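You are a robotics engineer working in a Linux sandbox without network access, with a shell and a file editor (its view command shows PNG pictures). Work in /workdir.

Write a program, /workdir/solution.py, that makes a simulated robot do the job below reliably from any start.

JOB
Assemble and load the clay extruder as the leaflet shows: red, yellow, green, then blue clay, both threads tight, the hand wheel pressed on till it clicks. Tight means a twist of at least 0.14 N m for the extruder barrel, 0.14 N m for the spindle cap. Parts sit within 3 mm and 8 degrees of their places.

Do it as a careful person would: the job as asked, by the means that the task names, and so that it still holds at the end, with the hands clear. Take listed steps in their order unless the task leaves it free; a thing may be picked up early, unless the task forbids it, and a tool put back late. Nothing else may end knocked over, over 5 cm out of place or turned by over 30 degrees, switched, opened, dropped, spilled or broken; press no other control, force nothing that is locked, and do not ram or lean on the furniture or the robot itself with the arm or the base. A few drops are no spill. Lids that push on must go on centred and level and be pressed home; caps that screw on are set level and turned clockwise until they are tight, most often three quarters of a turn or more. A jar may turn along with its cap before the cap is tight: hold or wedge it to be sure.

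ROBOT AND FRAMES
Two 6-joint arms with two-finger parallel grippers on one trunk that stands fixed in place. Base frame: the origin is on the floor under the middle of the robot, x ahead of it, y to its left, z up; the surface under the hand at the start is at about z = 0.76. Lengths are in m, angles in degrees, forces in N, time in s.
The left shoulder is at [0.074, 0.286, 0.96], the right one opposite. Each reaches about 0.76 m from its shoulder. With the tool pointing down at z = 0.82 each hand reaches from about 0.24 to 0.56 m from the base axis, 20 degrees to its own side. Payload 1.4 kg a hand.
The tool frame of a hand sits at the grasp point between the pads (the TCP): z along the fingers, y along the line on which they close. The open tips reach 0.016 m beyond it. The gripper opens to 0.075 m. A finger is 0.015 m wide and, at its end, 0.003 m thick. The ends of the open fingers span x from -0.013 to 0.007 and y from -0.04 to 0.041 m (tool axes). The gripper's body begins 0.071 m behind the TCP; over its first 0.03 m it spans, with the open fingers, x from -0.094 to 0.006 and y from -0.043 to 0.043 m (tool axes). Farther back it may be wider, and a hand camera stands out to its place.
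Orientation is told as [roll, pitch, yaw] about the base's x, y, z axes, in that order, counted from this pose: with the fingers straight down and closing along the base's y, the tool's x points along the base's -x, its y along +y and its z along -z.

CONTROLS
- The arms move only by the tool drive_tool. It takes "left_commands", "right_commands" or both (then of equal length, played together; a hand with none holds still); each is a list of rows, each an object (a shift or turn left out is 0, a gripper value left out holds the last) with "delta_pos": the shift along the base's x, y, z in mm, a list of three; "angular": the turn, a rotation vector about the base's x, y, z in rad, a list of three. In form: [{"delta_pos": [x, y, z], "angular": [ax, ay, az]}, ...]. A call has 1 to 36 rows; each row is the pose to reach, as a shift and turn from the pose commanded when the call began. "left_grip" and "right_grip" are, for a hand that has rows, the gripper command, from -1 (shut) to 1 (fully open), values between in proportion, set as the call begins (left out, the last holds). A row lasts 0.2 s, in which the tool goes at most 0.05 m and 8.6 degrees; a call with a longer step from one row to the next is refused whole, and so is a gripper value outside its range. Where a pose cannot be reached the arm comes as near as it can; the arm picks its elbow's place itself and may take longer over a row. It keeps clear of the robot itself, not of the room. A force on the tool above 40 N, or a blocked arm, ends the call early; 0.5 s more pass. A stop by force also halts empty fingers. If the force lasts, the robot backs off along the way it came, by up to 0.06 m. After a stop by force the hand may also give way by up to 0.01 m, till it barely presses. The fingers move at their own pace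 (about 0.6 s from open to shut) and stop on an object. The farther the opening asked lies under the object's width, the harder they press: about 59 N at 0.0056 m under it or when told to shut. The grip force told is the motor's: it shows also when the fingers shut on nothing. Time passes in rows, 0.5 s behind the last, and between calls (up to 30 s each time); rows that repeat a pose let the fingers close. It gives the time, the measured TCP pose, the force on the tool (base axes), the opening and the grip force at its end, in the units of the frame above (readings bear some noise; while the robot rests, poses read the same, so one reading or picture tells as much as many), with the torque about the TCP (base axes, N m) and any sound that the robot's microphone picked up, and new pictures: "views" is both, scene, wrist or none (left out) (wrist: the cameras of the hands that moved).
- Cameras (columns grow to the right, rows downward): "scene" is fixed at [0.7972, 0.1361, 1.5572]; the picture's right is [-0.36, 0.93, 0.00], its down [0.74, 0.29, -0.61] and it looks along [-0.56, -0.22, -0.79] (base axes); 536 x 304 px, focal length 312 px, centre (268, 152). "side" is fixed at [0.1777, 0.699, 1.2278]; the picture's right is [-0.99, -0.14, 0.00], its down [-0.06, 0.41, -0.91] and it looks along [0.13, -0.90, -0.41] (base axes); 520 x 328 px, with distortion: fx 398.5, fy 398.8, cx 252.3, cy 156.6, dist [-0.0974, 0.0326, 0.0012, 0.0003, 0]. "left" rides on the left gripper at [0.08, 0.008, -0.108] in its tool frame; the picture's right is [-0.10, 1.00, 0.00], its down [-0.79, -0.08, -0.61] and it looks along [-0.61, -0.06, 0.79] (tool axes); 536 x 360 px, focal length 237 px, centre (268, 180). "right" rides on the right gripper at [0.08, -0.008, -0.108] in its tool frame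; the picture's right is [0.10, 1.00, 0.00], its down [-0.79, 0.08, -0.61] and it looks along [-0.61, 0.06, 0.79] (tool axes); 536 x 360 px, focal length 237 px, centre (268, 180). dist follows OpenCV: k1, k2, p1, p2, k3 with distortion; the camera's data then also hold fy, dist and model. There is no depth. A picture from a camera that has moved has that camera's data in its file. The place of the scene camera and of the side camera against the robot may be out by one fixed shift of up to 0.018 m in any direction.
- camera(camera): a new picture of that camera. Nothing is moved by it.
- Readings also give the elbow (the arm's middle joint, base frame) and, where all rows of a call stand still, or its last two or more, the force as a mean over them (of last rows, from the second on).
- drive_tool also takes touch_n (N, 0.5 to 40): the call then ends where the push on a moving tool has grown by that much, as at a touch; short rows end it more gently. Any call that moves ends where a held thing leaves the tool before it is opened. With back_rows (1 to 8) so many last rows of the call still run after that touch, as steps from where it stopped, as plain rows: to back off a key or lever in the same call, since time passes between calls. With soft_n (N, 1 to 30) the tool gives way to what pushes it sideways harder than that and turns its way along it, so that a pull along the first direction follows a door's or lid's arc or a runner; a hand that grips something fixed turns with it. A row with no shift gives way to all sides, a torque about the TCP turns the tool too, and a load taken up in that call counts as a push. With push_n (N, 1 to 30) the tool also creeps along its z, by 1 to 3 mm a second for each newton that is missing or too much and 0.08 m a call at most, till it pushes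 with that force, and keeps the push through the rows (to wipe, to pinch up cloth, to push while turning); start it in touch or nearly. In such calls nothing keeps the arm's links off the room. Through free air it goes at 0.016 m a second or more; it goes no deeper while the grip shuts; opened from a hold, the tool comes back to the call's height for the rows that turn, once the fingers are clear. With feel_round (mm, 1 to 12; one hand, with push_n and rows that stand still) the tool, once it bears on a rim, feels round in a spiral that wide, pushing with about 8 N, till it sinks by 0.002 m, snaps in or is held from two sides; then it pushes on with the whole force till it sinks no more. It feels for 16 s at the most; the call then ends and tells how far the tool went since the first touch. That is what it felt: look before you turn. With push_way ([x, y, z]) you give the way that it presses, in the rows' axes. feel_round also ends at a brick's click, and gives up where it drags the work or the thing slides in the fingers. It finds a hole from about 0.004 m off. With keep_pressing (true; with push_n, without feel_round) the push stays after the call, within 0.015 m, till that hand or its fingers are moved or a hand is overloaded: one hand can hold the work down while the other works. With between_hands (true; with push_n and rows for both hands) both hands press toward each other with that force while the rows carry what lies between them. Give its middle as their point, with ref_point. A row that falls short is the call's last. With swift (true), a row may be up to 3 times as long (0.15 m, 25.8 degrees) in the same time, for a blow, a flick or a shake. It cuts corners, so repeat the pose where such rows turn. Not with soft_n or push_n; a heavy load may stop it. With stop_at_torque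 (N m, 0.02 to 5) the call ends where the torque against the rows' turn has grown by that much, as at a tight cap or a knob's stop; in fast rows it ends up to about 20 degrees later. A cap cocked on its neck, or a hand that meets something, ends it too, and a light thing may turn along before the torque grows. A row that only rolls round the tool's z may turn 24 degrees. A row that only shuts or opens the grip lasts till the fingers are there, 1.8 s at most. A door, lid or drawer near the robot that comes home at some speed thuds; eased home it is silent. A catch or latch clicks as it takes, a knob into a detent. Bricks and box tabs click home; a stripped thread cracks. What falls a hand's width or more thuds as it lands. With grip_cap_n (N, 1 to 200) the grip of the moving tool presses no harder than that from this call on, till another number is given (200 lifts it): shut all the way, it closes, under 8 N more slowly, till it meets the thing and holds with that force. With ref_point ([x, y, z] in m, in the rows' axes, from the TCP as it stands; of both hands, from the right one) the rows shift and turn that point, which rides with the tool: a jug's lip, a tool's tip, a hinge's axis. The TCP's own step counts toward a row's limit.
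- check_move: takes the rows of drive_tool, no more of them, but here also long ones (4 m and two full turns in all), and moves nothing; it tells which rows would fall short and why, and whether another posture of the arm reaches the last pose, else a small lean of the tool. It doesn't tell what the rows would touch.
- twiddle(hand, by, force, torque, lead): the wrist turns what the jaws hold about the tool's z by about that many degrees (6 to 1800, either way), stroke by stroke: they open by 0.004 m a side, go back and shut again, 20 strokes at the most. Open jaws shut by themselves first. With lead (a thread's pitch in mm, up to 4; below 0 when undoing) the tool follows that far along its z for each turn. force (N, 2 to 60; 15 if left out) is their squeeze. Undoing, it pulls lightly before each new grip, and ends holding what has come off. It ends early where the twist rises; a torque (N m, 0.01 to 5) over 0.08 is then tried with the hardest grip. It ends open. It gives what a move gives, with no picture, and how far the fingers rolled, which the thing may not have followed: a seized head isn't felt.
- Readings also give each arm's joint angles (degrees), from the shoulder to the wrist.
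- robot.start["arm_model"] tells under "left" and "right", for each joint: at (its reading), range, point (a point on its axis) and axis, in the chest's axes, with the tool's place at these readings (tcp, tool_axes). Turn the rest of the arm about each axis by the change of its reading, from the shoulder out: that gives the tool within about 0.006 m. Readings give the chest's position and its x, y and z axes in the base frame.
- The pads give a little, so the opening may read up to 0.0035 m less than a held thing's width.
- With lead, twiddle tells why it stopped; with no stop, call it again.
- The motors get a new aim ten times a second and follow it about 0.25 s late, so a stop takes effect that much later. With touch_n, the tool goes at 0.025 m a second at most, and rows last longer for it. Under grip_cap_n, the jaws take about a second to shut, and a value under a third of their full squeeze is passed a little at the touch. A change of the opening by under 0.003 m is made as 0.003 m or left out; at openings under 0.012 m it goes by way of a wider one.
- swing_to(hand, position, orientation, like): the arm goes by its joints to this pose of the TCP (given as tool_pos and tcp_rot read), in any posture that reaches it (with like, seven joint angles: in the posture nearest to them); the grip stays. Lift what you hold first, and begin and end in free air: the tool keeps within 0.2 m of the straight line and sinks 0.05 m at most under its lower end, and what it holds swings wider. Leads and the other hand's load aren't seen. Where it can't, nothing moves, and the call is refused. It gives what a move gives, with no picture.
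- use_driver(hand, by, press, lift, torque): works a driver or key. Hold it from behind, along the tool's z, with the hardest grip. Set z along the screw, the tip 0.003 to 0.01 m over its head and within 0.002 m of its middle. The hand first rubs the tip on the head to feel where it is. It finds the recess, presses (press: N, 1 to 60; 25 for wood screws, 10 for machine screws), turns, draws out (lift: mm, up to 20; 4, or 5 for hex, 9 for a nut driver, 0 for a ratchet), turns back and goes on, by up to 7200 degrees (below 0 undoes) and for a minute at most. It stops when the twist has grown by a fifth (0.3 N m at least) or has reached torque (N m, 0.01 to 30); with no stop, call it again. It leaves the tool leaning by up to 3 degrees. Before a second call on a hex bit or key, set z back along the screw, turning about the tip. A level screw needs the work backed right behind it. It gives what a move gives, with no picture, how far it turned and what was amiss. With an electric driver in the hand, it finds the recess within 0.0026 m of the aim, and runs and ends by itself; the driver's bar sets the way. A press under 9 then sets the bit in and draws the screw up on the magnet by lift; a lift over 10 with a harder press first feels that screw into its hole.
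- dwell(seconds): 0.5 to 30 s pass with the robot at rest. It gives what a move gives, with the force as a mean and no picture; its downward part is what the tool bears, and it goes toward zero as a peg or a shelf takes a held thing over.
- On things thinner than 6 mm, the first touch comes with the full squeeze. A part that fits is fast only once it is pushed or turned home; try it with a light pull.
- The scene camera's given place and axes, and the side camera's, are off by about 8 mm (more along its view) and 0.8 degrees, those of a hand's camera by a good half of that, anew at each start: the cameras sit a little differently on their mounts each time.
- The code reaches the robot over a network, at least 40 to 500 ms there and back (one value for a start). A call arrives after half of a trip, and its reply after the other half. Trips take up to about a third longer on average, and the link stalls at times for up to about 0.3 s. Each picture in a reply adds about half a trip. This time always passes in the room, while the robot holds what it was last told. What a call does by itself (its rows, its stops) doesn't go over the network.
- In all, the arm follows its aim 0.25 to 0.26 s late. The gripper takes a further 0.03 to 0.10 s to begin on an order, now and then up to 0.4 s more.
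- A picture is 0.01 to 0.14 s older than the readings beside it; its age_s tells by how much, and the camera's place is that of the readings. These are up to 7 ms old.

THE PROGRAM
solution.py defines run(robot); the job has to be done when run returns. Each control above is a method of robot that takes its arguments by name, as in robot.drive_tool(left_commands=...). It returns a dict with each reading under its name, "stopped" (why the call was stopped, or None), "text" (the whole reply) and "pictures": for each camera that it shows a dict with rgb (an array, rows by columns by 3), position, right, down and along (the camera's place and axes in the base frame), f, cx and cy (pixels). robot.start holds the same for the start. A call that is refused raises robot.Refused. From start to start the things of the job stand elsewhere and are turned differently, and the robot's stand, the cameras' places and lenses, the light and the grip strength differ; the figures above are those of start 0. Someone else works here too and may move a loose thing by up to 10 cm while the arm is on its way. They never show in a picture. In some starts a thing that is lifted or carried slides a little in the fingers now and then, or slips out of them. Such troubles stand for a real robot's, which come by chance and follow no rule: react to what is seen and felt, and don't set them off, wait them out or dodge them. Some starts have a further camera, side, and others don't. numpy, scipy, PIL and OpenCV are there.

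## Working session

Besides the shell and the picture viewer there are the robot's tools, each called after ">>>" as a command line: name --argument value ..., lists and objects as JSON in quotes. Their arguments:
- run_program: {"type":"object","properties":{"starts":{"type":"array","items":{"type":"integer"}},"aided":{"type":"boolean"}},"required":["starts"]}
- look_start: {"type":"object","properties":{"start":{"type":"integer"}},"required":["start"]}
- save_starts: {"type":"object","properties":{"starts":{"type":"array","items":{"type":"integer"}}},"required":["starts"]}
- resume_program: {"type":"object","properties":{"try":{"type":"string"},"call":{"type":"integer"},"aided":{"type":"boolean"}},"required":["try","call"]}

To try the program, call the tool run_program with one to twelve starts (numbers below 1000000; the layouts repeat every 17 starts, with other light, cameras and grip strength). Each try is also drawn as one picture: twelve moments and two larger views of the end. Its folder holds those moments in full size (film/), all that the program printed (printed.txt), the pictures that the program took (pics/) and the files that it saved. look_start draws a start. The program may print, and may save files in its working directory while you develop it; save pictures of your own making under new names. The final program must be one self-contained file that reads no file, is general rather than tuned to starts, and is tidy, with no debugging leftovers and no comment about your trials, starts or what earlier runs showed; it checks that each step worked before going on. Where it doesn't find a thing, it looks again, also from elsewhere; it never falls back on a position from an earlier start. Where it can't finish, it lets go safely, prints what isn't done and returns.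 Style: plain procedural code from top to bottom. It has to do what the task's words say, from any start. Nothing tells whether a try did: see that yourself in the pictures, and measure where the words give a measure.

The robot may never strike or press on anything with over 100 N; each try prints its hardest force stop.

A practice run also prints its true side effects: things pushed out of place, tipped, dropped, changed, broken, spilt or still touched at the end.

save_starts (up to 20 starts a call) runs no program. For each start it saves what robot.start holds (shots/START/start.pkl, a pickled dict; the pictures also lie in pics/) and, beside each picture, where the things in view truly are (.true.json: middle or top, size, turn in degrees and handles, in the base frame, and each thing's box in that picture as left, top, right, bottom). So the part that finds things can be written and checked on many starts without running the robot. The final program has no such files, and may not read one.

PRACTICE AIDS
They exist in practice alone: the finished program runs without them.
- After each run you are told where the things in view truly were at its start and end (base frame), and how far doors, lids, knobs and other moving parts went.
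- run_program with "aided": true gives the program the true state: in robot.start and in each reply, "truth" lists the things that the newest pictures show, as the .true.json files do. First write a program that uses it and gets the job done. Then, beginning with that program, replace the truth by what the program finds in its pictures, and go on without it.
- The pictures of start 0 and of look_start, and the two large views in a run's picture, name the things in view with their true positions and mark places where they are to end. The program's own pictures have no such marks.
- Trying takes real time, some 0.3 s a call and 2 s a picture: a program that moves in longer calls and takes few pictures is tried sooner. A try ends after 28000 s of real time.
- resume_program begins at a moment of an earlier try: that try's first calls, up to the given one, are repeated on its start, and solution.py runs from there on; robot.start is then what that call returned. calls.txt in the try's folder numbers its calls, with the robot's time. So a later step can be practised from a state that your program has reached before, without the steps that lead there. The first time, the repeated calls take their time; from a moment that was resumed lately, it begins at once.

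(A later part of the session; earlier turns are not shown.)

```bash
cd /workdir && cat src/a_base.py src/b_shapes.py
```

```text
"""Assemble and load the clay extruder with two soft arms and their hand cameras."""
from types import SimpleNamespace as Bag

import cv2
import numpy as np
from scipy.linalg import block_diag
from scipy.spatial import ConvexHull
from scipy.spatial.transform import Rotation

# ---------------------------------------------------------------- geometry

EX, EY, EZ = np.eye(3)
DEG = np.pi / 180
MM = 0.001


class Trouble(Exception):
    """A step did not work out."""


def norm(v):
    return np.linalg.norm(v, axis=-1)


def unit(v):
    return v / (np.linalg.norm(v, axis=-1, keepdims=True) + 1e-12)


def level(v):
    return v * np.array([1, 1, 0])


def heading(angle):
    return np.array([np.cos(angle), np.sin(angle), 0])


def bearing(v):
    return np.arctan2(v[..., 1], v[..., 0])


def wrapped(angle):
    return (angle + np.pi) % (2 * np.pi) - np.pi


def angle_between(a, b):
    return np.arccos(np.clip((unit(a) * unit(b)).sum(-1), -1, 1))


def turn(vector):
    return Rotation.from_rotvec(vector).as_matrix()


def turn_vector(matrix):
    return Rotation.from_matrix(matrix).as_rotvec()


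def least_turn(a, b):
    """The smallest rotation vector that takes direction a to direction b."""
    across = np.cross(a, b)
    return (unit(across) if norm(across) > 1e-9 else EX) * angle_between(a, b)


def pose(position=(0, 0, 0), rotation=np.eye(3)):
    matrix = np.tile(np.eye(4), np.broadcast_shapes(np.shape(position)[:-1], rotation.shape[:-2]) + (1, 1))
    matrix[..., :3, :3], matrix[..., :3, 3] = rotation, position
    return matrix


def along_axis(position, axis):
    return pose(position, turn(least_turn(EZ, axis)))


def inverse(matrix):
    return pose(-matrix[:3, :3].T @ matrix[:3, 3], matrix[:3, :3].T)


def apply(matrix, points):
    return np.asarray(points) @ matrix[:3, :3].T + matrix[:3, 3]


def shifted(matrix, shift):
    return pose(matrix[..., :3, 3] + shift, matrix[..., :3, :3])


def twisted(matrix, twist):
    """The pose shifted by twist[:3] and turned about its own origin by twist[3:]."""
    return pose(matrix[:3, 3] + twist[..., :3], turn(twist[..., 3:]) @ matrix[:3, :3])


def twist_between(a, b):
    return np.r_[b[:3, 3] - a[:3, 3], turn_vector(b[:3, :3] @ a[:3, :3].T)]


def swung(matrix, pivot, vector):
    """The pose turned about a point."""
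    rotation = turn(vector)
    return pose(pivot - rotation @ pivot, rotation) @ matrix


def carried_twist(axes, lever):
    """How a twist, told in these axes, shifts and turns the point at the end of the lever."""
    return np.block([[axes, np.cross(axes.T, lever).T], [np.zeros((3, 3)), axes]])


def hull(points):
    """A convex solid as the planes round it."""
    return np.unique(ConvexHull(points).equations.round(6), axis=0)


def box(x, y, z):
    return hull([(a * MM, b * MM, c * MM) for a in x for b in y for c in z])


def drum(radius, bottom, top):
    return hull([(heading(a) * radius + EZ * z) * MM for a in np.arange(16) * np.pi / 8 for z in (bottom, top)])


def distance_to(solids, points):
    return np.min([(points @ planes[:, :3].T + planes[:, 3]).max(-1) for planes in solids], 0)


def free_share(solids, eye, points, margin):
    """How much of the way from the eye to each point lies before the solids, grown by the margin."""
    shares = np.ones(len(points))
    for planes in solids:
        slope = (points - eye) @ planes[:, :3].T + 1e-12
        crossing = (margin - planes[:, 3] - planes[:, :3] @ eye) / slope
        entry = np.where(slope < 0, crossing, 0).max(1)
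        shares = np.where(entry < np.minimum(np.where(slope > 0, crossing, 1).min(1), shares), entry, shares)
    return shares


# ---------------------------------------------------------------- arms

HANDS = ("left", "right")
SIDE = {"left": 1, "right": -1}
DOWN = np.diag([-1.0, 1.0, -1.0])
LINKS = np.array([[0, 0, 0], [0.02, 0, 0], [0, 0, 0.264], [0.245, 0, 0.06], [0, 0, -0.074], [0, 0, 0]])
TOOL = pose((-0.044, 0, -0.1663), DOWN)
LINK_POSES = [pose(link) for link in LINKS] + [TOOL]
JOINT_AXES = (2, 1, 1, 1, 0, 2)
Q_LOW = np.array([-110, -80, -54, -173, -86, -116]) * DEG
Q_HIGH = np.array([110, 110, 83, -3, 86, 116]) * DEG
Q_SPARE = np.array([3, 3, 10, 5, 3, 3]) * DEG


def tool_rotation(yaw, lean):
    """Fingers that close level and lean from straight down toward the heading yaw."""
    return turn(np.multiply.outer(yaw, EZ)) @ turn(np.multiply.outer(lean, -EY)) @ DOWN


def read_pose(reading, hand):
    rotation = Rotation.from_euler("xyz", reading[hand + "_tcp_rot"], degrees=True).as_matrix()
    return pose(reading[hand + "_tool_pos"], rotation @ DOWN)


def camera_pose(picture):
    u, _, v = np.linalg.svd(np.array([picture["right"], picture["down"], picture["along"]]).T)
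    return pose(picture["position"], u @ v)


def frames(arm, q, true=True):
    """Poses of the six joints and the tool, truly or as read, for one set of joint angles or many."""
    q = np.asarray(q) + (arm.flaws[-6:] if true else 0)
    chain, matrix = [], pose(arm.base)
    for j, link in enumerate(arm.links if true else LINK_POSES):
        matrix = matrix @ link
        if j < 6:
            a, b = (JOINT_AXES[j] + 1) % 3, (JOINT_AXES[j] + 2) % 3
            joint = np.tile(np.eye(4), q.shape[:-1] + (1, 1))
            joint[..., a, a] = joint[..., b, b] = np.cos(q[..., j])
            joint[..., b, a] = np.sin(q[..., j])
            joint[..., a, b] = -joint[..., b, a]
            matrix = matrix @ joint
        chain.append(matrix)
    return chain


def tool_pose(arm, q=None):
    return frames(arm, arm.q if q is None else q)[6]


def jacobian(arm, point, q=None):
    """Shift of a point on the hand, and the hand's turn, for each joint's turn."""
    return np.array([np.r_[np.cross(frame[:3, axis], point - frame[:3, 3]), frame[:3, axis]]
                     for frame, axis in zip(frames(arm, arm.q if q is None else q), JOINT_AXES)]).T


def ideal_joints(arm, target):
    """Joint angles of the flawless arm for tool poses; beyond its reach the elbow is straight."""
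    wrist = target @ inverse(TOOL)
    m, w = wrist[..., :3, :3], wrist[..., :3, 3] - arm.base
    swing = bearing(w)
    c, s = np.cos(swing)[..., None], np.sin(swing)[..., None]
    ahead, aside = c * m[..., 0, :] + s * m[..., 1, :], c * m[..., 1, :] - s * m[..., 0, :]
    pitch = np.arctan2(ahead[..., 2], m[..., 2, 2])
    x = norm(w[..., :2]) - LINKS[1, 0] - LINKS[4, 2] * np.sin(pitch)
    z = w[..., 2] - LINKS[4, 2] * np.cos(pitch)
    upper, fore = LINKS[2, 2], norm(LINKS[3])
    bend = np.arccos(np.clip((x * x + z * z - upper ** 2 - fore ** 2) / (2 * upper * fore), -1, 1))
    shoulder = np.arctan2(x, z) - np.arctan2(fore * np.sin(bend), upper + fore * np.cos(bend))
    elbow = bend - np.arctan2(LINKS[3, 0], LINKS[3, 2])
    return np.stack([swing, shoulder, elbow, pitch - shoulder - elbow,
                     -np.arcsin(np.clip(aside[..., 2], -1, 1)), np.arctan2(aside[..., 0], aside[..., 1])], -1)


def slack(q):
    """How far the joints are from their nearest limit."""
    return np.minimum(q - Q_LOW, Q_HIGH - q).min(-1)


def joints_for(arm, target):
    """Joint readings that bring the true tool to each target, and their slack (below 0: out of reach)."""
    q = ideal_joints(arm, target)
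    for _ in range(5):
        q = ideal_joints(arm, target @ np.linalg.inv(tool_pose(arm, q)) @ frames(arm, q, False)[6])
    return q, np.where(norm((tool_pose(arm, q) - target)[..., :3, 3]) < MM, slack(q), -1)
# ---------------------------------------------------------------- shapes

BOARD_TOP, TABLE_TOP = 0.769, 0.760
BOARD_HALF, MAT_HALF = (0.150, 0.300), (0.1456, 0.296)
STAND_ON_BOARD = np.array([0.05, 0, 0])
BRIDGE_TOP, BOSS_TOP = 0.046, 0.060


def turned_shape(outlines, drums, rims, paint, dark, heart=0):
    """A round part, in mm about its middle: outlines of (radius, height, 1 for a mark), opaque drums,
    the rims on which it can rest, and the height at which it shows its colour."""
    outlines = [np.array([(point + (0,))[:3] for point in outline]) * [MM, MM, 1] for outline in outlines]
    corners = np.vstack(outlines)
    heights = np.linspace(corners[:, 1].min(), corners[:, 1].max(), 2 + int(np.ptp(corners[:, 1]) / 0.012))
    heights = (heights[1:] + heights[:-1]) / 2
    radii = [max([r for r, bottom, top in drums if bottom - 5 < z / MM < top + 5], default=14) for z in heights]
    return Bag(outlines=outlines, solids=[drum(*d) for d in drums], glass=[], half=-min(d[1] for d in drums) * MM,
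               balls=np.c_[heights[:, None] * EZ, np.array(radii) * MM], rims=np.array(rims) * MM, heart=heart * MM, paint=np.array(paint), dark=np.array(dark))


def plug_shape(radius, half, outlines, paint, dark):
    return turned_shape(outlines, [(radius, 1.1 - half, half - 1.1), (radius - 1.1, -half, half)], [(radius, -half), (radius, half)],
 paint + [(r, -z) for r, z in paint], dark + [(r, -z) for r, z in dark])


PELLET = plug_shape(9.3, 8.9, [[(0, -8.9), (8.1, -8.9), (9.3, -7.7), (9.3, 7.7), (8.1, 8.9), (0, 8.9)]], [(2, 8.9), (6, 8.9), (9.3, 3)], [(30, 0)])
DIE = plug_shape(10.6, 5.5, [[(3, -5.4), (3.3, -5.4, 1), (10.5, -5.2, 1), (10.5, 5.2, 1), (3.3, 5.4, 1), (3, 5.4)]], [(7, 5.5)], [(0.8, 5.5)])
PISTON = plug_shape(9.6, 7, [[(0, -6.7), (9.4, -6.7, 1), (9.4, 6.7, 1), (0, 6.7)], [(9.8, -2), (9.8, -1.4, 1), (9.8, 1.4, 1), (9.8, 2)]], [(2, 7), (6, 7), (9.6, 4.3)], [(9.8, 0)])
BARREL = turned_shape([[(19, -54), (21.4, -54, 1), (22, -53.4), (22, -39.9, 1), (19, -39.9)],
                       [(13, 33.8), (14.1, 33.8, 1), (14.1, 41, 1), (13, 41)],
                       [(14, -30), (14, 33)], [(13.8, 47), (13.8, 53.5), (11, 53.5)]], [(22, -54, -39.9), (14.1, 33.8, 41)],
                      [(22, -54), (22, -40)] + [(14, z) for z in range(-26, 55, 16)], [(22, -50), (22, -44), (14.1, 37.4)], [(22, -61), (22, -31)], -47)
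CAP = turned_shape([[(14.4, -30), (14.4, -35.8, 1), (18.8, -35.8), (19.8, -34.8, 1), (19.7, -19.3), (18.6, -18.1), (4.5, -18.2),
                     (4.5, 23.8), (3.8, 23.8), (3.8, 35), (3, 35.8), (0, 35.8)]], [(19.8, -34.7, -19.3), (18.8, -35.8, -18.2), (4.4, -18, 36)],
                   [(19.8, -35.8), (19.8, -18.5), (4.5, 0), (4.5, 12), (4.5, 24), (3.8, 35.8)], [(19.8, -31), (19.8, -23), (17, -35.8), (12, -18.2)], [(30, -27)], -27)
WHEEL = turned_shape([[(0, -13), (12, -13), (12.5, -12.5), (12.5, 0), (20, 0), (21.5, 1.8), (21.5, 10.5), (19.8, 12.2), (0, 12.2)]],
                     [(12.5, -13, 0), (21.5, 1.8, 10.5), (19.8, 0, 12.2)], [(12.5, -13), (21.5, 1), (21.5, 12.2)], [(7, 12.2), (16, 12.2), (21.5, 6), (12.5, -7), (7, -13)], [(30, 6)], 6)
BARREL.glass = [drum(19, -40, -30), drum(14, -30, 54)]
STAND = Bag(glass=[], solids=[box((-50, 50), (-60, 60), (0, 11.5)), box((-24.5, 24.5), (-45.6, 45.6), (0, 46)), drum(15, 46, 60)])
MAT = Bag(solids=[])

FINGER_EDGES = np.array([[(6.2, 2.8, 13.9), (6.2, 7.4, -12.1)], [(6.5, 8.3, -15.1), (6.4, 22.0, -47.5)],
                         [(-5.2, -0.3, 14.5), (-44.5, 1.8, -29.2)], [(5.6, 1.0, 15.0), (5.7, 2.0, 15.1)]]) * MM
FINGER_PIECES = np.array([[(x, y, z) for xs, ys, z in cuts for x in xs for y in ys] for cuts in (
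    [((6, -4.5), (0, 2.5), 15.3), ((6.3, -30), (0.5, 7.6), -13)],
    [((6.3, -30), (0.5, 7.6), -13), ((6.5, -80), (3.5, 30), -66)])]) * MM
FINGER = [hull(piece) for piece in FINGER_PIECES]
PALM = [box((-94, 7), (-46, 46), (-110, -62)), box((-80, -8), (-36, 36), (-200, -110))]
FINGER_BALLS = np.array([[2.5, 1.5, 13, 3], [-2, 1.5, 12.5, 3.5], [1, 2, 4, 5], [-9, 2, 3, 5], [-1, 3, -10, 7],
                         [-19, 3, -11, 7], [-4, 6, -28, 10], [-31, 5, -29, 10], [-8, 13, -50, 14], [-48, 12, -52, 15],
                         [-8, 14, -68, 15], [-72, 12, -70, 16]]) * MM
PALM_BALLS = np.array([[x, y, -90, 24] for x in (-16, -44, -72) for y in (-24, 24)]
                      + [[x, y, -77, 10] for x in (0, -88) for y in (-37, 0, 37)]
                      + [[-44, 0, -125, 38], [-44, 0, -170, 46], [83, 0, -112, 20], [52, 0, -125, 10],
                         [22, 0, -130, 12]]) * MM


def line_edge(a, b, count):
    """Rows of (point, direction) along a straight edge."""
    a, b = np.array(a, float), np.array(b, float)
    return np.c_[np.linspace(a, b, count + 2)[1:-1], np.tile(unit(b - a), (count, 1))]


def square_edge(x, y, z, count):
    corners = [(-x, -y, z), (-x, y, z), (x, y, z), (x, -y, z), (-x, -y, z)]
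    return np.vstack([line_edge(a, b, count) for a, b in zip(corners, corners[1:])])


def ring_edge(radius, z):
    angles = np.linspace(0, 2 * np.pi, 8 + int(radius * 2600), endpoint=False)
    c, s = np.cos(angles), np.sin(angles)
    return np.c_[radius * c, radius * s, z + 0 * c, -s, c, 0 * c]


def facing(eye, edges):
    """Which edges of a level outline round the z axis lie on the eye's side."""
    outward = np.cross(edges[:, 3:], EZ)
    return (outward * edges[:, :3]).sum(1) * (outward * (eye - edges[:, :3])).sum(1) > 0


def stand_edges(eye):
    foot, plate = square_edge(0.0492, 0.0592, 0.0006, 24), square_edge(0.0493, 0.0594, 0.0109, 24)
    rim = ring_edge(0.0147, 0.0595)
    return np.vstack([foot[facing(eye, foot)], plate[~facing(eye, plate)], square_edge(0.0241, 0.045, 0.0457, 20),
                      rim[~facing(eye, rim)], ring_edge(0.0113, 0.0595)])


def turned_edges(outline, eye):
    """The silhouette of an outline turned about the z axis, and the marks on it that face the eye."""
    points, edges = outline[:, :2], [np.zeros((0, 6))]
    normals = np.diff(points, axis=0)[:, ::-1] * [1, -1]
    for (radius, z), mark, before, after in zip(points[1:], outline[1:, 2], normals, normals[1:]):
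        ring = ring_edge(radius, z)
        sight = np.c_[ring[:, :2] @ eye[:2] / radius - radius, eye[2] - ring[:, 2]]
        if mark:
            edges.append(ring[(sight @ before > 0) | (sight @ after > 0)])
        elif before[0] * after[1] > before[1] * after[0]:
            edges.append(ring[(sight @ before > 0) != (sight @ after > 0)])
    for (radius, bottom), (other, top) in zip(points, points[1:]):
        if abs(radius - other) < 1e-4 and top - bottom > 3.5 * MM and norm(eye[:2]) > radius:
            for side in (-1, 1):
                foot = radius * heading(bearing(eye) + side * np.arccos(radius / norm(eye[:2])))
                edges.append(line_edge(foot + EZ * bottom, foot + EZ * top, int(((top - bottom) / MM) ** 0.75)))
    return np.vstack(edges)


def finger_edges(opening):
    edges = np.vstack([line_edge(a + EY * opening / 2, b + EY * opening / 2, count)
                       for (a, b), count in zip(FINGER_EDGES, (14, 16, 18, 3))])
    return np.vstack([edges, edges * [1, -1, 1, 1, -1, 1]])


def hand_solids(opening):
    finger = [planes - np.outer(planes[:, 1] * opening / 2, [0, 0, 0, 1]) for planes in FINGER]
    return finger + [planes * [1, -1, 1, 1] for planes in finger] + PALM


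def placed(matrix, edges):
    return np.c_[apply(matrix, edges[:, :3]), edges[:, 3:] @ matrix[:3, :3].T]


# ---------------------------------------------------------------- what is known, and how well

JOINT_PLAY = np.array([0.2, 0.2, 0.2, 0.25, 0.2, 0.2]) * DEG


def new_slots(job, spreads):
    """Room in the one covariance that ties together the arms' flaws and the places of all things."""
    job.cov = block_diag(job.cov, np.diag(np.square(spreads)))
    return slice(len(job.cov) - len(spreads), len(job.cov))


def new_thing(job, name, shape, matrix, parent=None, spreads=np.zeros(6)):
    thing = Bag(name=name, shape=shape, pose=matrix, parent=parent, slots=new_slots(job, spreads), state="lost")
    job.things.append(thing)
    return thing


def new_arm(job, start, hand):
    """An arm's flaws are a small twist in each joint and in the tool, and each joint's passing play."""
    points = np.array(start["arm_model"][hand]["point"]) + start["chest position"]
    spreads = np.tile([1.5 * MM] * 3 + [0.5 * DEG] * 3, (8, 1))
    spreads[0] = [10 * MM] * 3 + [1.2 * DEG] * 3
    spreads[range(6), 3 + np.array(JOINT_AXES)] = np.array([1.5, 1.5, 2, 3, 3, 3]) * DEG
    spreads[7] = JOINT_PLAY
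    arm = Bag(name=hand, shape=None, base=np.r_[points[0, :2], points[1, 2]], flaws=np.zeros(48), links=LINK_POSES,
              slots=new_slots(job, spreads.ravel()), held=None, adrift=False, opening=start[hand + "_gripper_width"],
              mount=inverse(read_pose(start, hand)) @ camera_pose(start["pictures"][hand]),
              drag=FRICTION.copy(), sag=np.zeros(6), kick=1.25 * FRICTION)
    arm.camera = new_thing(job, hand + " camera", None, arm.mount, arm, [4 * MM] * 3 + [0.4 * DEG] * 3)
    arm.q = arm.aim = ideal_joints(arm, read_pose(start, hand))
    return arm


def is_arm(thing):
    return thing.name in HANDS


def world_pose(thing):
    if thing is None:
        return np.eye(4)
    return tool_pose(thing) if is_arm(thing) else world_pose(thing.parent) @ thing.pose


def place_of(thing):
    return world_pose(thing)[:3, 3]


def axis_of(thing):
    return world_pose(thing)[:3, 2]


def sensitivity(job, thing, point):
    """How a point on the thing shifts and turns with each of the unknowns."""
    rows = np.zeros((6, len(job.cov)))
    if thing is not None and is_arm(thing):
        chain = frames(thing, thing.q)
        before = [a[:3, :3] @ link[:3, :3] for a, link in zip([np.eye(4)] + chain, thing.links)]
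        rows[:, thing.slots] = np.hstack([carried_twist(axes, point - frame[:3, 3]) for axes, frame in zip(before, chain)]
                                         + [jacobian(thing, point)])
    elif thing is not None:
        rows = sensitivity(job, thing.parent, point)
        rows[:, thing.slots] = carried_twist(world_pose(thing.parent)[:3, :3], point - place_of(thing))
    return rows


def correct(job, change):
    for thing in job.things:
        thing.pose = twisted(thing.pose, change[thing.slots])
    for arm in job.arms:
        arm.flaws = arm.flaws + change[arm.slots]
        arm.links = [link @ twisted(np.eye(4), twist) for link, twist in zip(LINK_POSES, arm.flaws.reshape(8, 6))]


def doubt(job, thing, shift, tilt=0.0, axes=np.eye(3), pivot=None):
    """Allow that the thing has shifted, and turned about the pivot, by about so much along these axes of the room."""
    back = world_pose(thing.parent)[:3, :3].T
    lever = np.zeros(3) if pivot is None else back @ (place_of(thing) - pivot)
    root = carried_twist(back @ axes, lever) * np.r_[np.broadcast_to(shift, 3), np.broadcast_to(tilt, 3)]
    job.cov[thing.slots, thing.slots] += root @ root.T


def put(job, thing, state, parent, matrix, shift, tilt, axes=np.eye(3)):
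    """Start afresh from this pose of the thing in the room."""
    thing.state, thing.parent, thing.pose = state, parent, inverse(world_pose(parent)) @ matrix
    job.cov[thing.slots] = job.cov[:, thing.slots] = 0
    doubt(job, thing, shift, tilt, axes)


def note_joints(job, arm, q, least=0.0):
    """Take over new joint readings; the farther the arm has moved, the less is known of its play."""
    keep = np.exp(-(norm(q - arm.q) + least) / (15 * DEG))
    play = slice(arm.slots.stop - 6, arm.slots.stop)
    arm.q, arm.flaws = q, np.r_[arm.flaws[:-6], keep * arm.flaws[-6:]]
    job.cov[play] *= keep
    job.cov[:, play] *= keep
    job.cov[play, play] += np.diag(JOINT_PLAY ** 2) * (1 - keep ** 2)


def other_arm(job, arm):
    return job.arms[1 if arm is job.arms[0] else 0]


def among(thing, others):
    return any(thing is other for other in others)


def present(job, skip=()):
    """The things with a body whose places are known."""
    return [thing for thing in job.things if thing.state != "lost" and thing.shape.solids and not among(thing, skip)]
```

```bash
cd /workdir && cat src/c_move.py src/e_look.py
```

```text
# ---------------------------------------------------------------- keeping clear

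SHELF = [box((-150, 168), (-480, 480), (820, 895))]
BOARD = [box((-150, 150), (-300, 300), (-20, 0))]
BODY_BALLS = len(PALM_BALLS) + 5


def hand_balls(opening, held=None):
    """Balls (x, y, z, radius) in the tool frame that cover the palm, the fingers and what they hold."""
    finger = FINGER_BALLS + [0, opening / 2, 0, 0]
    balls = [PALM_BALLS, finger, finger * [1, -1, 1, 1]]
    if held is not None:
        balls.append(np.c_[apply(held.pose, held.shape.balls[:, :3]), held.shape.balls[:, 3]])
    return np.vstack(balls)


def arm_balls(arm, q, balls=None):
    """Centres and radii of the balls round the forearm and the hand, for many sets of joint angles."""
    balls = hand_balls(arm.opening, arm.held) if balls is None else balls
    chain = frames(arm, np.atleast_2d(q))
    hand = balls[:, :3] @ chain[6][:, :3, :3].transpose(0, 2, 1) + chain[6][:, None, :3, 3]
    elbow, wrist = chain[2][:, None, :3, 3], chain[3][:, None, :3, 3]
    forearm = elbow + (wrist - elbow) * np.linspace(0, 1, 5)[:, None]
    return np.concatenate([forearm, hand], 1), np.r_[np.full(5, 0.05), balls[:, 3]]


def height_over_floor(job, points):
    return np.minimum(distance_to(BOARD, apply(inverse(job.board.pose), points)), points[..., 2] - TABLE_TOP)


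def distance_to_thing(thing, points):
    local = apply(inverse(world_pose(thing)), points)
    gaps = norm(local) - 0.09
    close = gaps < 0.08
    gaps[close] = distance_to(thing.shape.solids + thing.shape.glass, local[close])
    return gaps


def clearance(job, arm, q, balls=None, near=(), skip=(), floor=0.0):
    """The arm's least gap to all else. Its fingers and load may touch what is near, and nothing minds what is skipped."""
    centres, radii = arm_balls(arm, q, balls)
    on_board = apply(inverse(job.board.pose), centres)
    leaflet = (0.165 - on_board[..., 0]) * 0.85 + on_board[..., 2] * 0.53 + np.maximum(abs(on_board[..., 1]) - 0.33, 0)
    gaps = np.minimum(distance_to(SHELF, centres), leaflet)
    for thing in [job.board] + present(job, (arm.held, *skip)):
        gap = height_over_floor(job, centres) - floor if thing is job.board else distance_to_thing(thing, centres)
        if among(thing, near):
            gap[:, BODY_BALLS:] = 1
        gaps = np.minimum(gaps, gap)
    other = other_arm(job, arm)
    if not among(other, skip):
        theirs, sizes = arm_balls(other, other.q)
        squares = (centres ** 2).sum(-1)[..., None] + (theirs[0] ** 2).sum(-1) - 2 * centres @ theirs[0].T
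        gaps = np.minimum(gaps, (np.sqrt(np.maximum(squares, 0)) - sizes).min(-1) - 0.03)
    return (gaps - radii).min(1)


def joint_line(a, b, step=2 * DEG):
    return np.linspace(a, b, 2 + int(abs(b - a).max() / step))


def tool_line(arm, target):
    """Joint readings along a straight move of the true tool from where it is."""
    twist = twist_between(tool_pose(arm), target)
    shares = np.linspace(0, 1, 2 + int(max(norm(twist[:3]) / 0.008, norm(twist[3:]) / (4 * DEG))))
    path, room = joints_for(arm, twisted(tool_pose(arm), shares[:, None] * twist))
    if room[-1] < -DEG or room.min() < -4 * DEG:
        raise Trouble("out of the %s arm's reach" % arm.name)
    return path


def find_way(job, arm, goal):
    """Stops of a clear way through joint space: straight if it can be, else over one or two others."""
    room = 0.025

    def gaps(q):
        return clearance(job, arm, q, floor=0.025)

    def clear(a, b):
        path = joint_line(a, b, 3 * DEG)
        places = tool_pose(arm, path)[:, :3, 3]
        need = np.min([gap + 0.25 * norm(places - end) for gap, end in ends], 0).clip(max=room)
        return np.all(gaps(path) >= need)

    def cost(*stops):
        return sum(norm((b - a) * [3, 3, 2, 1.2, 1, 0.7]) for a, b in zip(stops, stops[1:]))

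    ends = [(gaps(q)[0] - 2 * MM, tool_pose(arm, q)[:3, 3]) for q in (arm.q, goal)]
    if clear(arm.q, goal):
        return [goal]
    mix, spread = job.random.random((600, 1)), job.random.uniform(3, 35, (600, 1)) * DEG
    stops = arm.q + (goal - arm.q) * mix + job.random.normal(size=(600, 6)) * spread
    stops = stops[slack(stops) > 5 * DEG]
    firsts, lasts = [], []
    for stop in sorted(stops[gaps(stops) > room], key=lambda q: cost(arm.q, q, goal)):
        out, home = clear(arm.q, stop), clear(stop, goal)
        if out and home:
            return [stop, goal]
        firsts += [stop] * int(out)
        lasts += [stop] * int(home)
    for a, b in sorted(((a, b) for a in firsts[:20] for b in lasts[:20]), key=lambda s: cost(arm.q, *s, goal)):
        if clear(a, b):
            return [a, b, goal]
    return None


# ---------------------------------------------------------------- moving

FRICTION = np.array([0.4, 1.8, 1.2, 1.35, 1.05, 1.05]) * DEG
STIFFNESS = np.array([80, 80, 80, 10, 10, 10])
JOINT_PACE = np.array([0.3, 0.3, 0.35, 0.24, 0.24, 0.24])
SHOULDER = np.eye(6)[1]
OPEN = 0.075


def take_reading(job, reading):
    job.reading = reading
    job.clicked |= any(sound in str(reading.get("heard")) for sound in ("snap", "click"))
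    for arm in job.arms:
        note_joints(job, arm, ideal_joints(arm, read_pose(reading, arm.name)))
        arm.opening = reading[arm.name + "_gripper_width"]
    return reading


def lost_load(arm):
    return arm.held is not None and arm.opening < arm.held.width - 6 * MM


def drive(job, arm, aims, opening=None, may_stop=False, **options):
    """Send the motors through these joint aims, a row each, or more rows where a step is too long."""
    joints = [arm.aim]
    for aim in np.clip(aims, Q_LOW - Q_SPARE, Q_HIGH + Q_SPARE):
        for count in range(1, 40):
            steps = np.linspace(joints[-1], aim, count + 1)
            tools = frames(arm, steps, False)[6]
            turns = turn_vector(tools[1:, :3, :3] @ tools[:-1, :3, :3].transpose(0, 2, 1))
            if norm(np.diff(tools[:, :3, 3], axis=0)).max() < 0.048 and norm(turns).max() < 8.3 * DEG:
                break
        joints += list(steps[1:])
    if opening is not None:
        options[arm.name + "_grip"] = float(np.clip(2 * opening / OPEN - 1, -1, 1))
    tools = frames(arm, np.array(joints), False)[6]
    for first in range(0, len(tools) - 1, 36):
        twists = [twist_between(tools[first], tool) for tool in tools[first + 1:first + 37]]
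        rows = [{"delta_pos": (twist[:3] / MM).tolist(), "angular": twist[3:].tolist()} for twist in twists]
        reading = take_reading(job, job.robot.drive_tool(**{arm.name + "_commands": rows}, **options))
        stop = reading["stopped"] or next((reading[key] for key in reading if "out of reach" in key), None)
        arm.aim, arm.adrift = (arm.q + arm.sag, True) if stop else (joints[first + len(rows)], arm.adrift)
        if lost_load(arm):
            raise Trouble("the %s slipped out of the fingers" % arm.held.name)
        if stop and not may_stop:
            raise Trouble("the %s arm was stopped: %s" % (arm.name, stop))
    return reading


def reset_aim(job, arm):
    """After a stop the commanded pose is not known exactly; a swing on the spot sets it anew."""
    arm.aim = np.clip(arm.q + arm.sag, Q_LOW, Q_HIGH)
    tool = frames(arm, arm.aim, False)[6]
    angles = Rotation.from_matrix(tool[:3, :3] @ DOWN).as_euler("xyz", degrees=True)
    take_reading(job, job.robot.swing_to(hand=arm.name, position=tool[:3, 3].tolist(), orientation=angles.tolist(),
                                         like=list(job.reading[arm.name + "_joint angles"])))
    arm.adrift = False


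def paced(arm, path, speed):
    """The path cut into rows of about speed (m a row) that start and end gently."""
    tools = tool_pose(arm, path)
    turns = turn_vector(tools[1:, :3, :3] @ tools[:-1, :3, :3].transpose(0, 2, 1))
    steps = np.maximum(norm(np.diff(tools[:, :3, 3], axis=0)), 0.3 * norm(turns))
    marks = np.r_[0, np.cumsum(np.maximum(steps, (abs(np.diff(path, axis=0)) * JOINT_PACE).max(1)) + 1e-9)]
    shares = np.ones(int(np.ceil(marks[-1] / speed + 0.7)))
    shares[[0, -1]] = 0.6, 0.35
    wanted = np.r_[0, np.cumsum(shares)] / shares.sum() * marks[-1]
    return np.array([np.interp(wanted, marks, column) for column in path.T]).T


def last_directions(rows):
    """For each row, the way in which each joint has last been turning."""
    ways = [np.zeros(6)]
    for step in np.diff(rows, axis=0):
        ways.append(np.where(abs(step) > 0.03 * DEG, np.sign(step), ways[-1]))
    return np.array(ways[1:])


def follow(job, arm, path, speed, free=True, **options):
    """Follow a path, leading each joint by its friction, and rest at its end. Free moves teach friction and sag."""
    rows = paced(arm, np.vstack([arm.q, path[1:]]), speed)
    ways = last_directions(rows)
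    aims = rows[1:] + arm.sag + ways * arm.drag
    reading = drive(job, arm, [*aims, aims[-1], aims[-1], rows[-1] + arm.sag], **options)
    if free:
        miss = np.clip(rows[-1] - arm.q, -1.5 * DEG, 1.5 * DEG) * (abs(rows[-1] - rows[0]) > DEG)
        arm.sag = arm.sag + 0.5 * miss
        arm.drag = np.clip(arm.drag + 0.2 * ways[-1] * miss, 0.5 * FRICTION, 1.8 * FRICTION)
    return reading


def bearing_down(arm, q, point, force):
    """How far the aims must lie past these joint angles to press down at this point of the hand."""
    torques = -force * jacobian(arm, apply(tool_pose(arm, q), point), q)[2]
    return torques / STIFFNESS


def rest_joints(arm):
    return np.array([5 * SIDE[arm.name], -4, 14, -20, 0, 0]) * DEG


def travel(job, arm, goal, **options):
    """Go to these joint angles round whatever is in the way; the other arm makes room if it has to."""
    other = other_arm(job, arm)
    crowded = clearance(job, arm, goal)[0] < min(0.02, clearance(job, arm, goal, skip=[other])[0] - MM)
    stops = None if crowded else find_way(job, arm, goal)
    if stops is None and abs(other.q - rest_joints(other)).max() > 8 * DEG:
        go_by(job, other, find_way(job, other, rest_joints(other)))
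        stops = find_way(job, arm, goal)
    go_by(job, arm, stops, **options)


def go_by(job, arm, stops, **options):
    if stops is None:
        raise Trouble("no clear way for the %s arm" % arm.name)
    if arm.adrift:
        reset_aim(job, arm)
    path = np.vstack([joint_line(a, b) for a, b in zip([arm.q] + stops, stops)])
    follow(job, arm, path, 0.04 if arm.held is None else 0.035, **options)
    if norm(place_of(arm) - tool_pose(arm, stops[-1])[:3, 3]) > 0.035:
        arm.adrift = True
        raise Trouble("the %s arm did not get where it was sent" % arm.name)


def park(job, arm):
    if abs(arm.q - rest_joints(arm)).max() > 8 * DEG:
        travel(job, arm, rest_joints(arm))


def lift_clear(job, arm):
    """Raise the hand by the shoulder alone till it is clear of everything."""
    path = arm.q - SHOULDER * np.arange(0, 18, 0.5)[:, None] * DEG
    gaps = np.minimum(clearance(job, arm, path, skip=[other_arm(job, arm)], floor=0.02), 0.018)
    if gaps.argmax():
        follow(job, arm, path[:gaps.argmax() + 2], 0.015, free=False)


def slide(job, arm, target, speed=0.012, **options):
    """Move the true tool straight to the target."""
    return follow(job, arm, tool_line(arm, target), speed, **options)


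def set_grip(job, arm, opening, force=200, rows=1):
    """Open or shut the fingers while the joints rest."""
    return drive(job, arm, [arm.q + arm.sag] * rows, opening, grip_cap_n=force)


def nudge(job, arm, point, shift, way=EZ):
    """Shift a point on the hand a little, across the given way, by a short pulse of the lightest joints that serve."""
    across = (np.eye(3) - np.outer(way, EZ) / way[2])[:2]
    motion = jacobian(arm, point)[:3]
    outward = unit(level(point - arm.base))[:2] @ across @ motion
    joints = [0, 3 if abs(outward[3]) > 0.1 else 2, 4]
    rows = np.vstack([across @ motion[:, joints], 0.08 * motion[2:, joints], np.diag([0.2, 0.015, 0.015])])
    steps = np.zeros(6)
    steps[joints] = np.linalg.lstsq(rows, np.r_[across @ shift, np.zeros(4)], rcond=None)[0]
    steps = np.clip(steps, -1.2 * DEG, 1.2 * DEG) * (abs(steps) > 0.06 * DEG)
    before, centre = arm.q, arm.q + arm.sag
    drive(job, arm, [centre + np.sign(steps) * arm.kick + 2.2 * steps, centre + steps])
    short = np.sign(steps) * (steps - (arm.q - before))
    arm.kick = np.clip(arm.kick + np.clip(1.2 * short, -0.5 * DEG, 0.5 * DEG), 0.5 * FRICTION, 3 * FRICTION)
# ---------------------------------------------------------------- looking

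WIDE = (5, 5, 4, 3, 2.5)
SEEN, SURE = 0.45, 0.68


def scenery(job):
    """The things that stay put and so show where a camera is."""
    return [job.board, job.stand] + [part for part in (job.barrel, job.cap) if part.state == "fitted"]


def look(job, arm, parts=(), view=None, least=SEEN):
    """Fit the scenery and these parts to a new picture. The view tells which things showed where they should."""
    view = take_view(job, arm) if view is None else view
    things = scenery(job) + [part for part in parts if not among(part, scenery(job))]
    view.support = {}
    for _ in range(2):
        start = new_fit(job, view, things)
        fit = refine(job, view, start, FAR)
        if min(m.support for m in fit.matches if len(m.points) > 15 or m is fit.matches[-1]) < 0.65:
            fit = search(job, view, start, WIDE)
        view.support.update({thing.name: m.support for thing, m in zip(things, fit.matches)})
        kept = [thing for thing, m in zip(things, fit.matches) if m.support > least or len(m.points) < 8]
        if len(kept) in (0, len(things)):
            break
        things = kept
    view.good = fit.support > least
    if view.good:
        accept(job, view, fit)
    return view


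def shows(view, thing):
    return view.good and view.support[thing.name] > SEEN


def viewpoints(job, arm, point, near, far, count=1500):
    """Clear postures in which the arm's camera has the point in its picture."""
    spread = job.random.uniform
    rotations = tool_rotation(bearing(point - arm.base) + spread(-85, 85, count) * DEG, spread(-35, 85, count) * DEG)
    sights = unit(np.c_[spread(-0.4, 0.4, count), spread(-0.55, 0.05, count), np.ones(count)])
    in_tool = apply(arm.camera.pose, sights * spread(near, far, (count, 1)))
    q, room = joints_for(arm, pose(point - (rotations @ in_tool[..., None])[..., 0], rotations))
    q = q[room > 5 * DEG]
    return q[clearance(job, arm, q, floor=0.025) > 0.025] if len(q) else q


def in_sight(job, arm, q, points, skip=()):
    """Which of the points the arm's camera would see from this posture."""
    now, arm.q = arm.q, q
    camera = world_pose(arm.camera)
    covered = hidden(job, camera[:3, 3], points, skip, 3 * MM)
    arm.q = now
    local = apply(inverse(camera), points)
    return ~covered & (abs(local[:, :2]) < local[:, 2:] * [1.0, 0.68]).all(1)


def go_and_face(job, arm, points, near, far, merit, skip=()):
    """Bring the camera to where it sees the points and merit(eyes) is high, unless it is well placed already."""
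    options = viewpoints(job, arm, points[0], near, far)
    stay = clearance(job, arm, arm.q)[0] > 0.015
    options = np.vstack([arm.q, options])
    merits = merit((tool_pose(arm, options) @ arm.camera.pose)[:, :3, 3]) - 0.04 * norm(options - arm.q)
    merits[0] += 0.15 if stay else -9
    best = np.argsort(-merits)[:40]
    chosen = max(best, key=lambda i: merits[i] + 2 * in_sight(job, arm, options[i], points, skip).mean())
    if chosen:
        travel(job, arm, options[chosen])


def ring_of_points(centre, radius):
    return centre + radius * np.array([heading(angle) for angle in np.arange(6) * np.pi / 3])


def watch_from_side(job, holder, point):
    """Bring the other hand's camera to look at the point across the holder's line of sight."""
    sight = unit(point - place_of(holder.camera))

    def merit(eyes):
        return norm(np.cross(unit(eyes - point), sight)) - 3 * norm(eyes - point) - abs(unit(eyes - point)[:, 2] - 0.35)

    points = np.vstack([point, ring_of_points(point + EZ * 0.01, 0.01), ring_of_points(place_of(job.stand) + EZ * 0.046, 0.035)])
    go_and_face(job, other_arm(job, holder), points, 0.13, 0.27, merit, job.parts + [job.stand])
```

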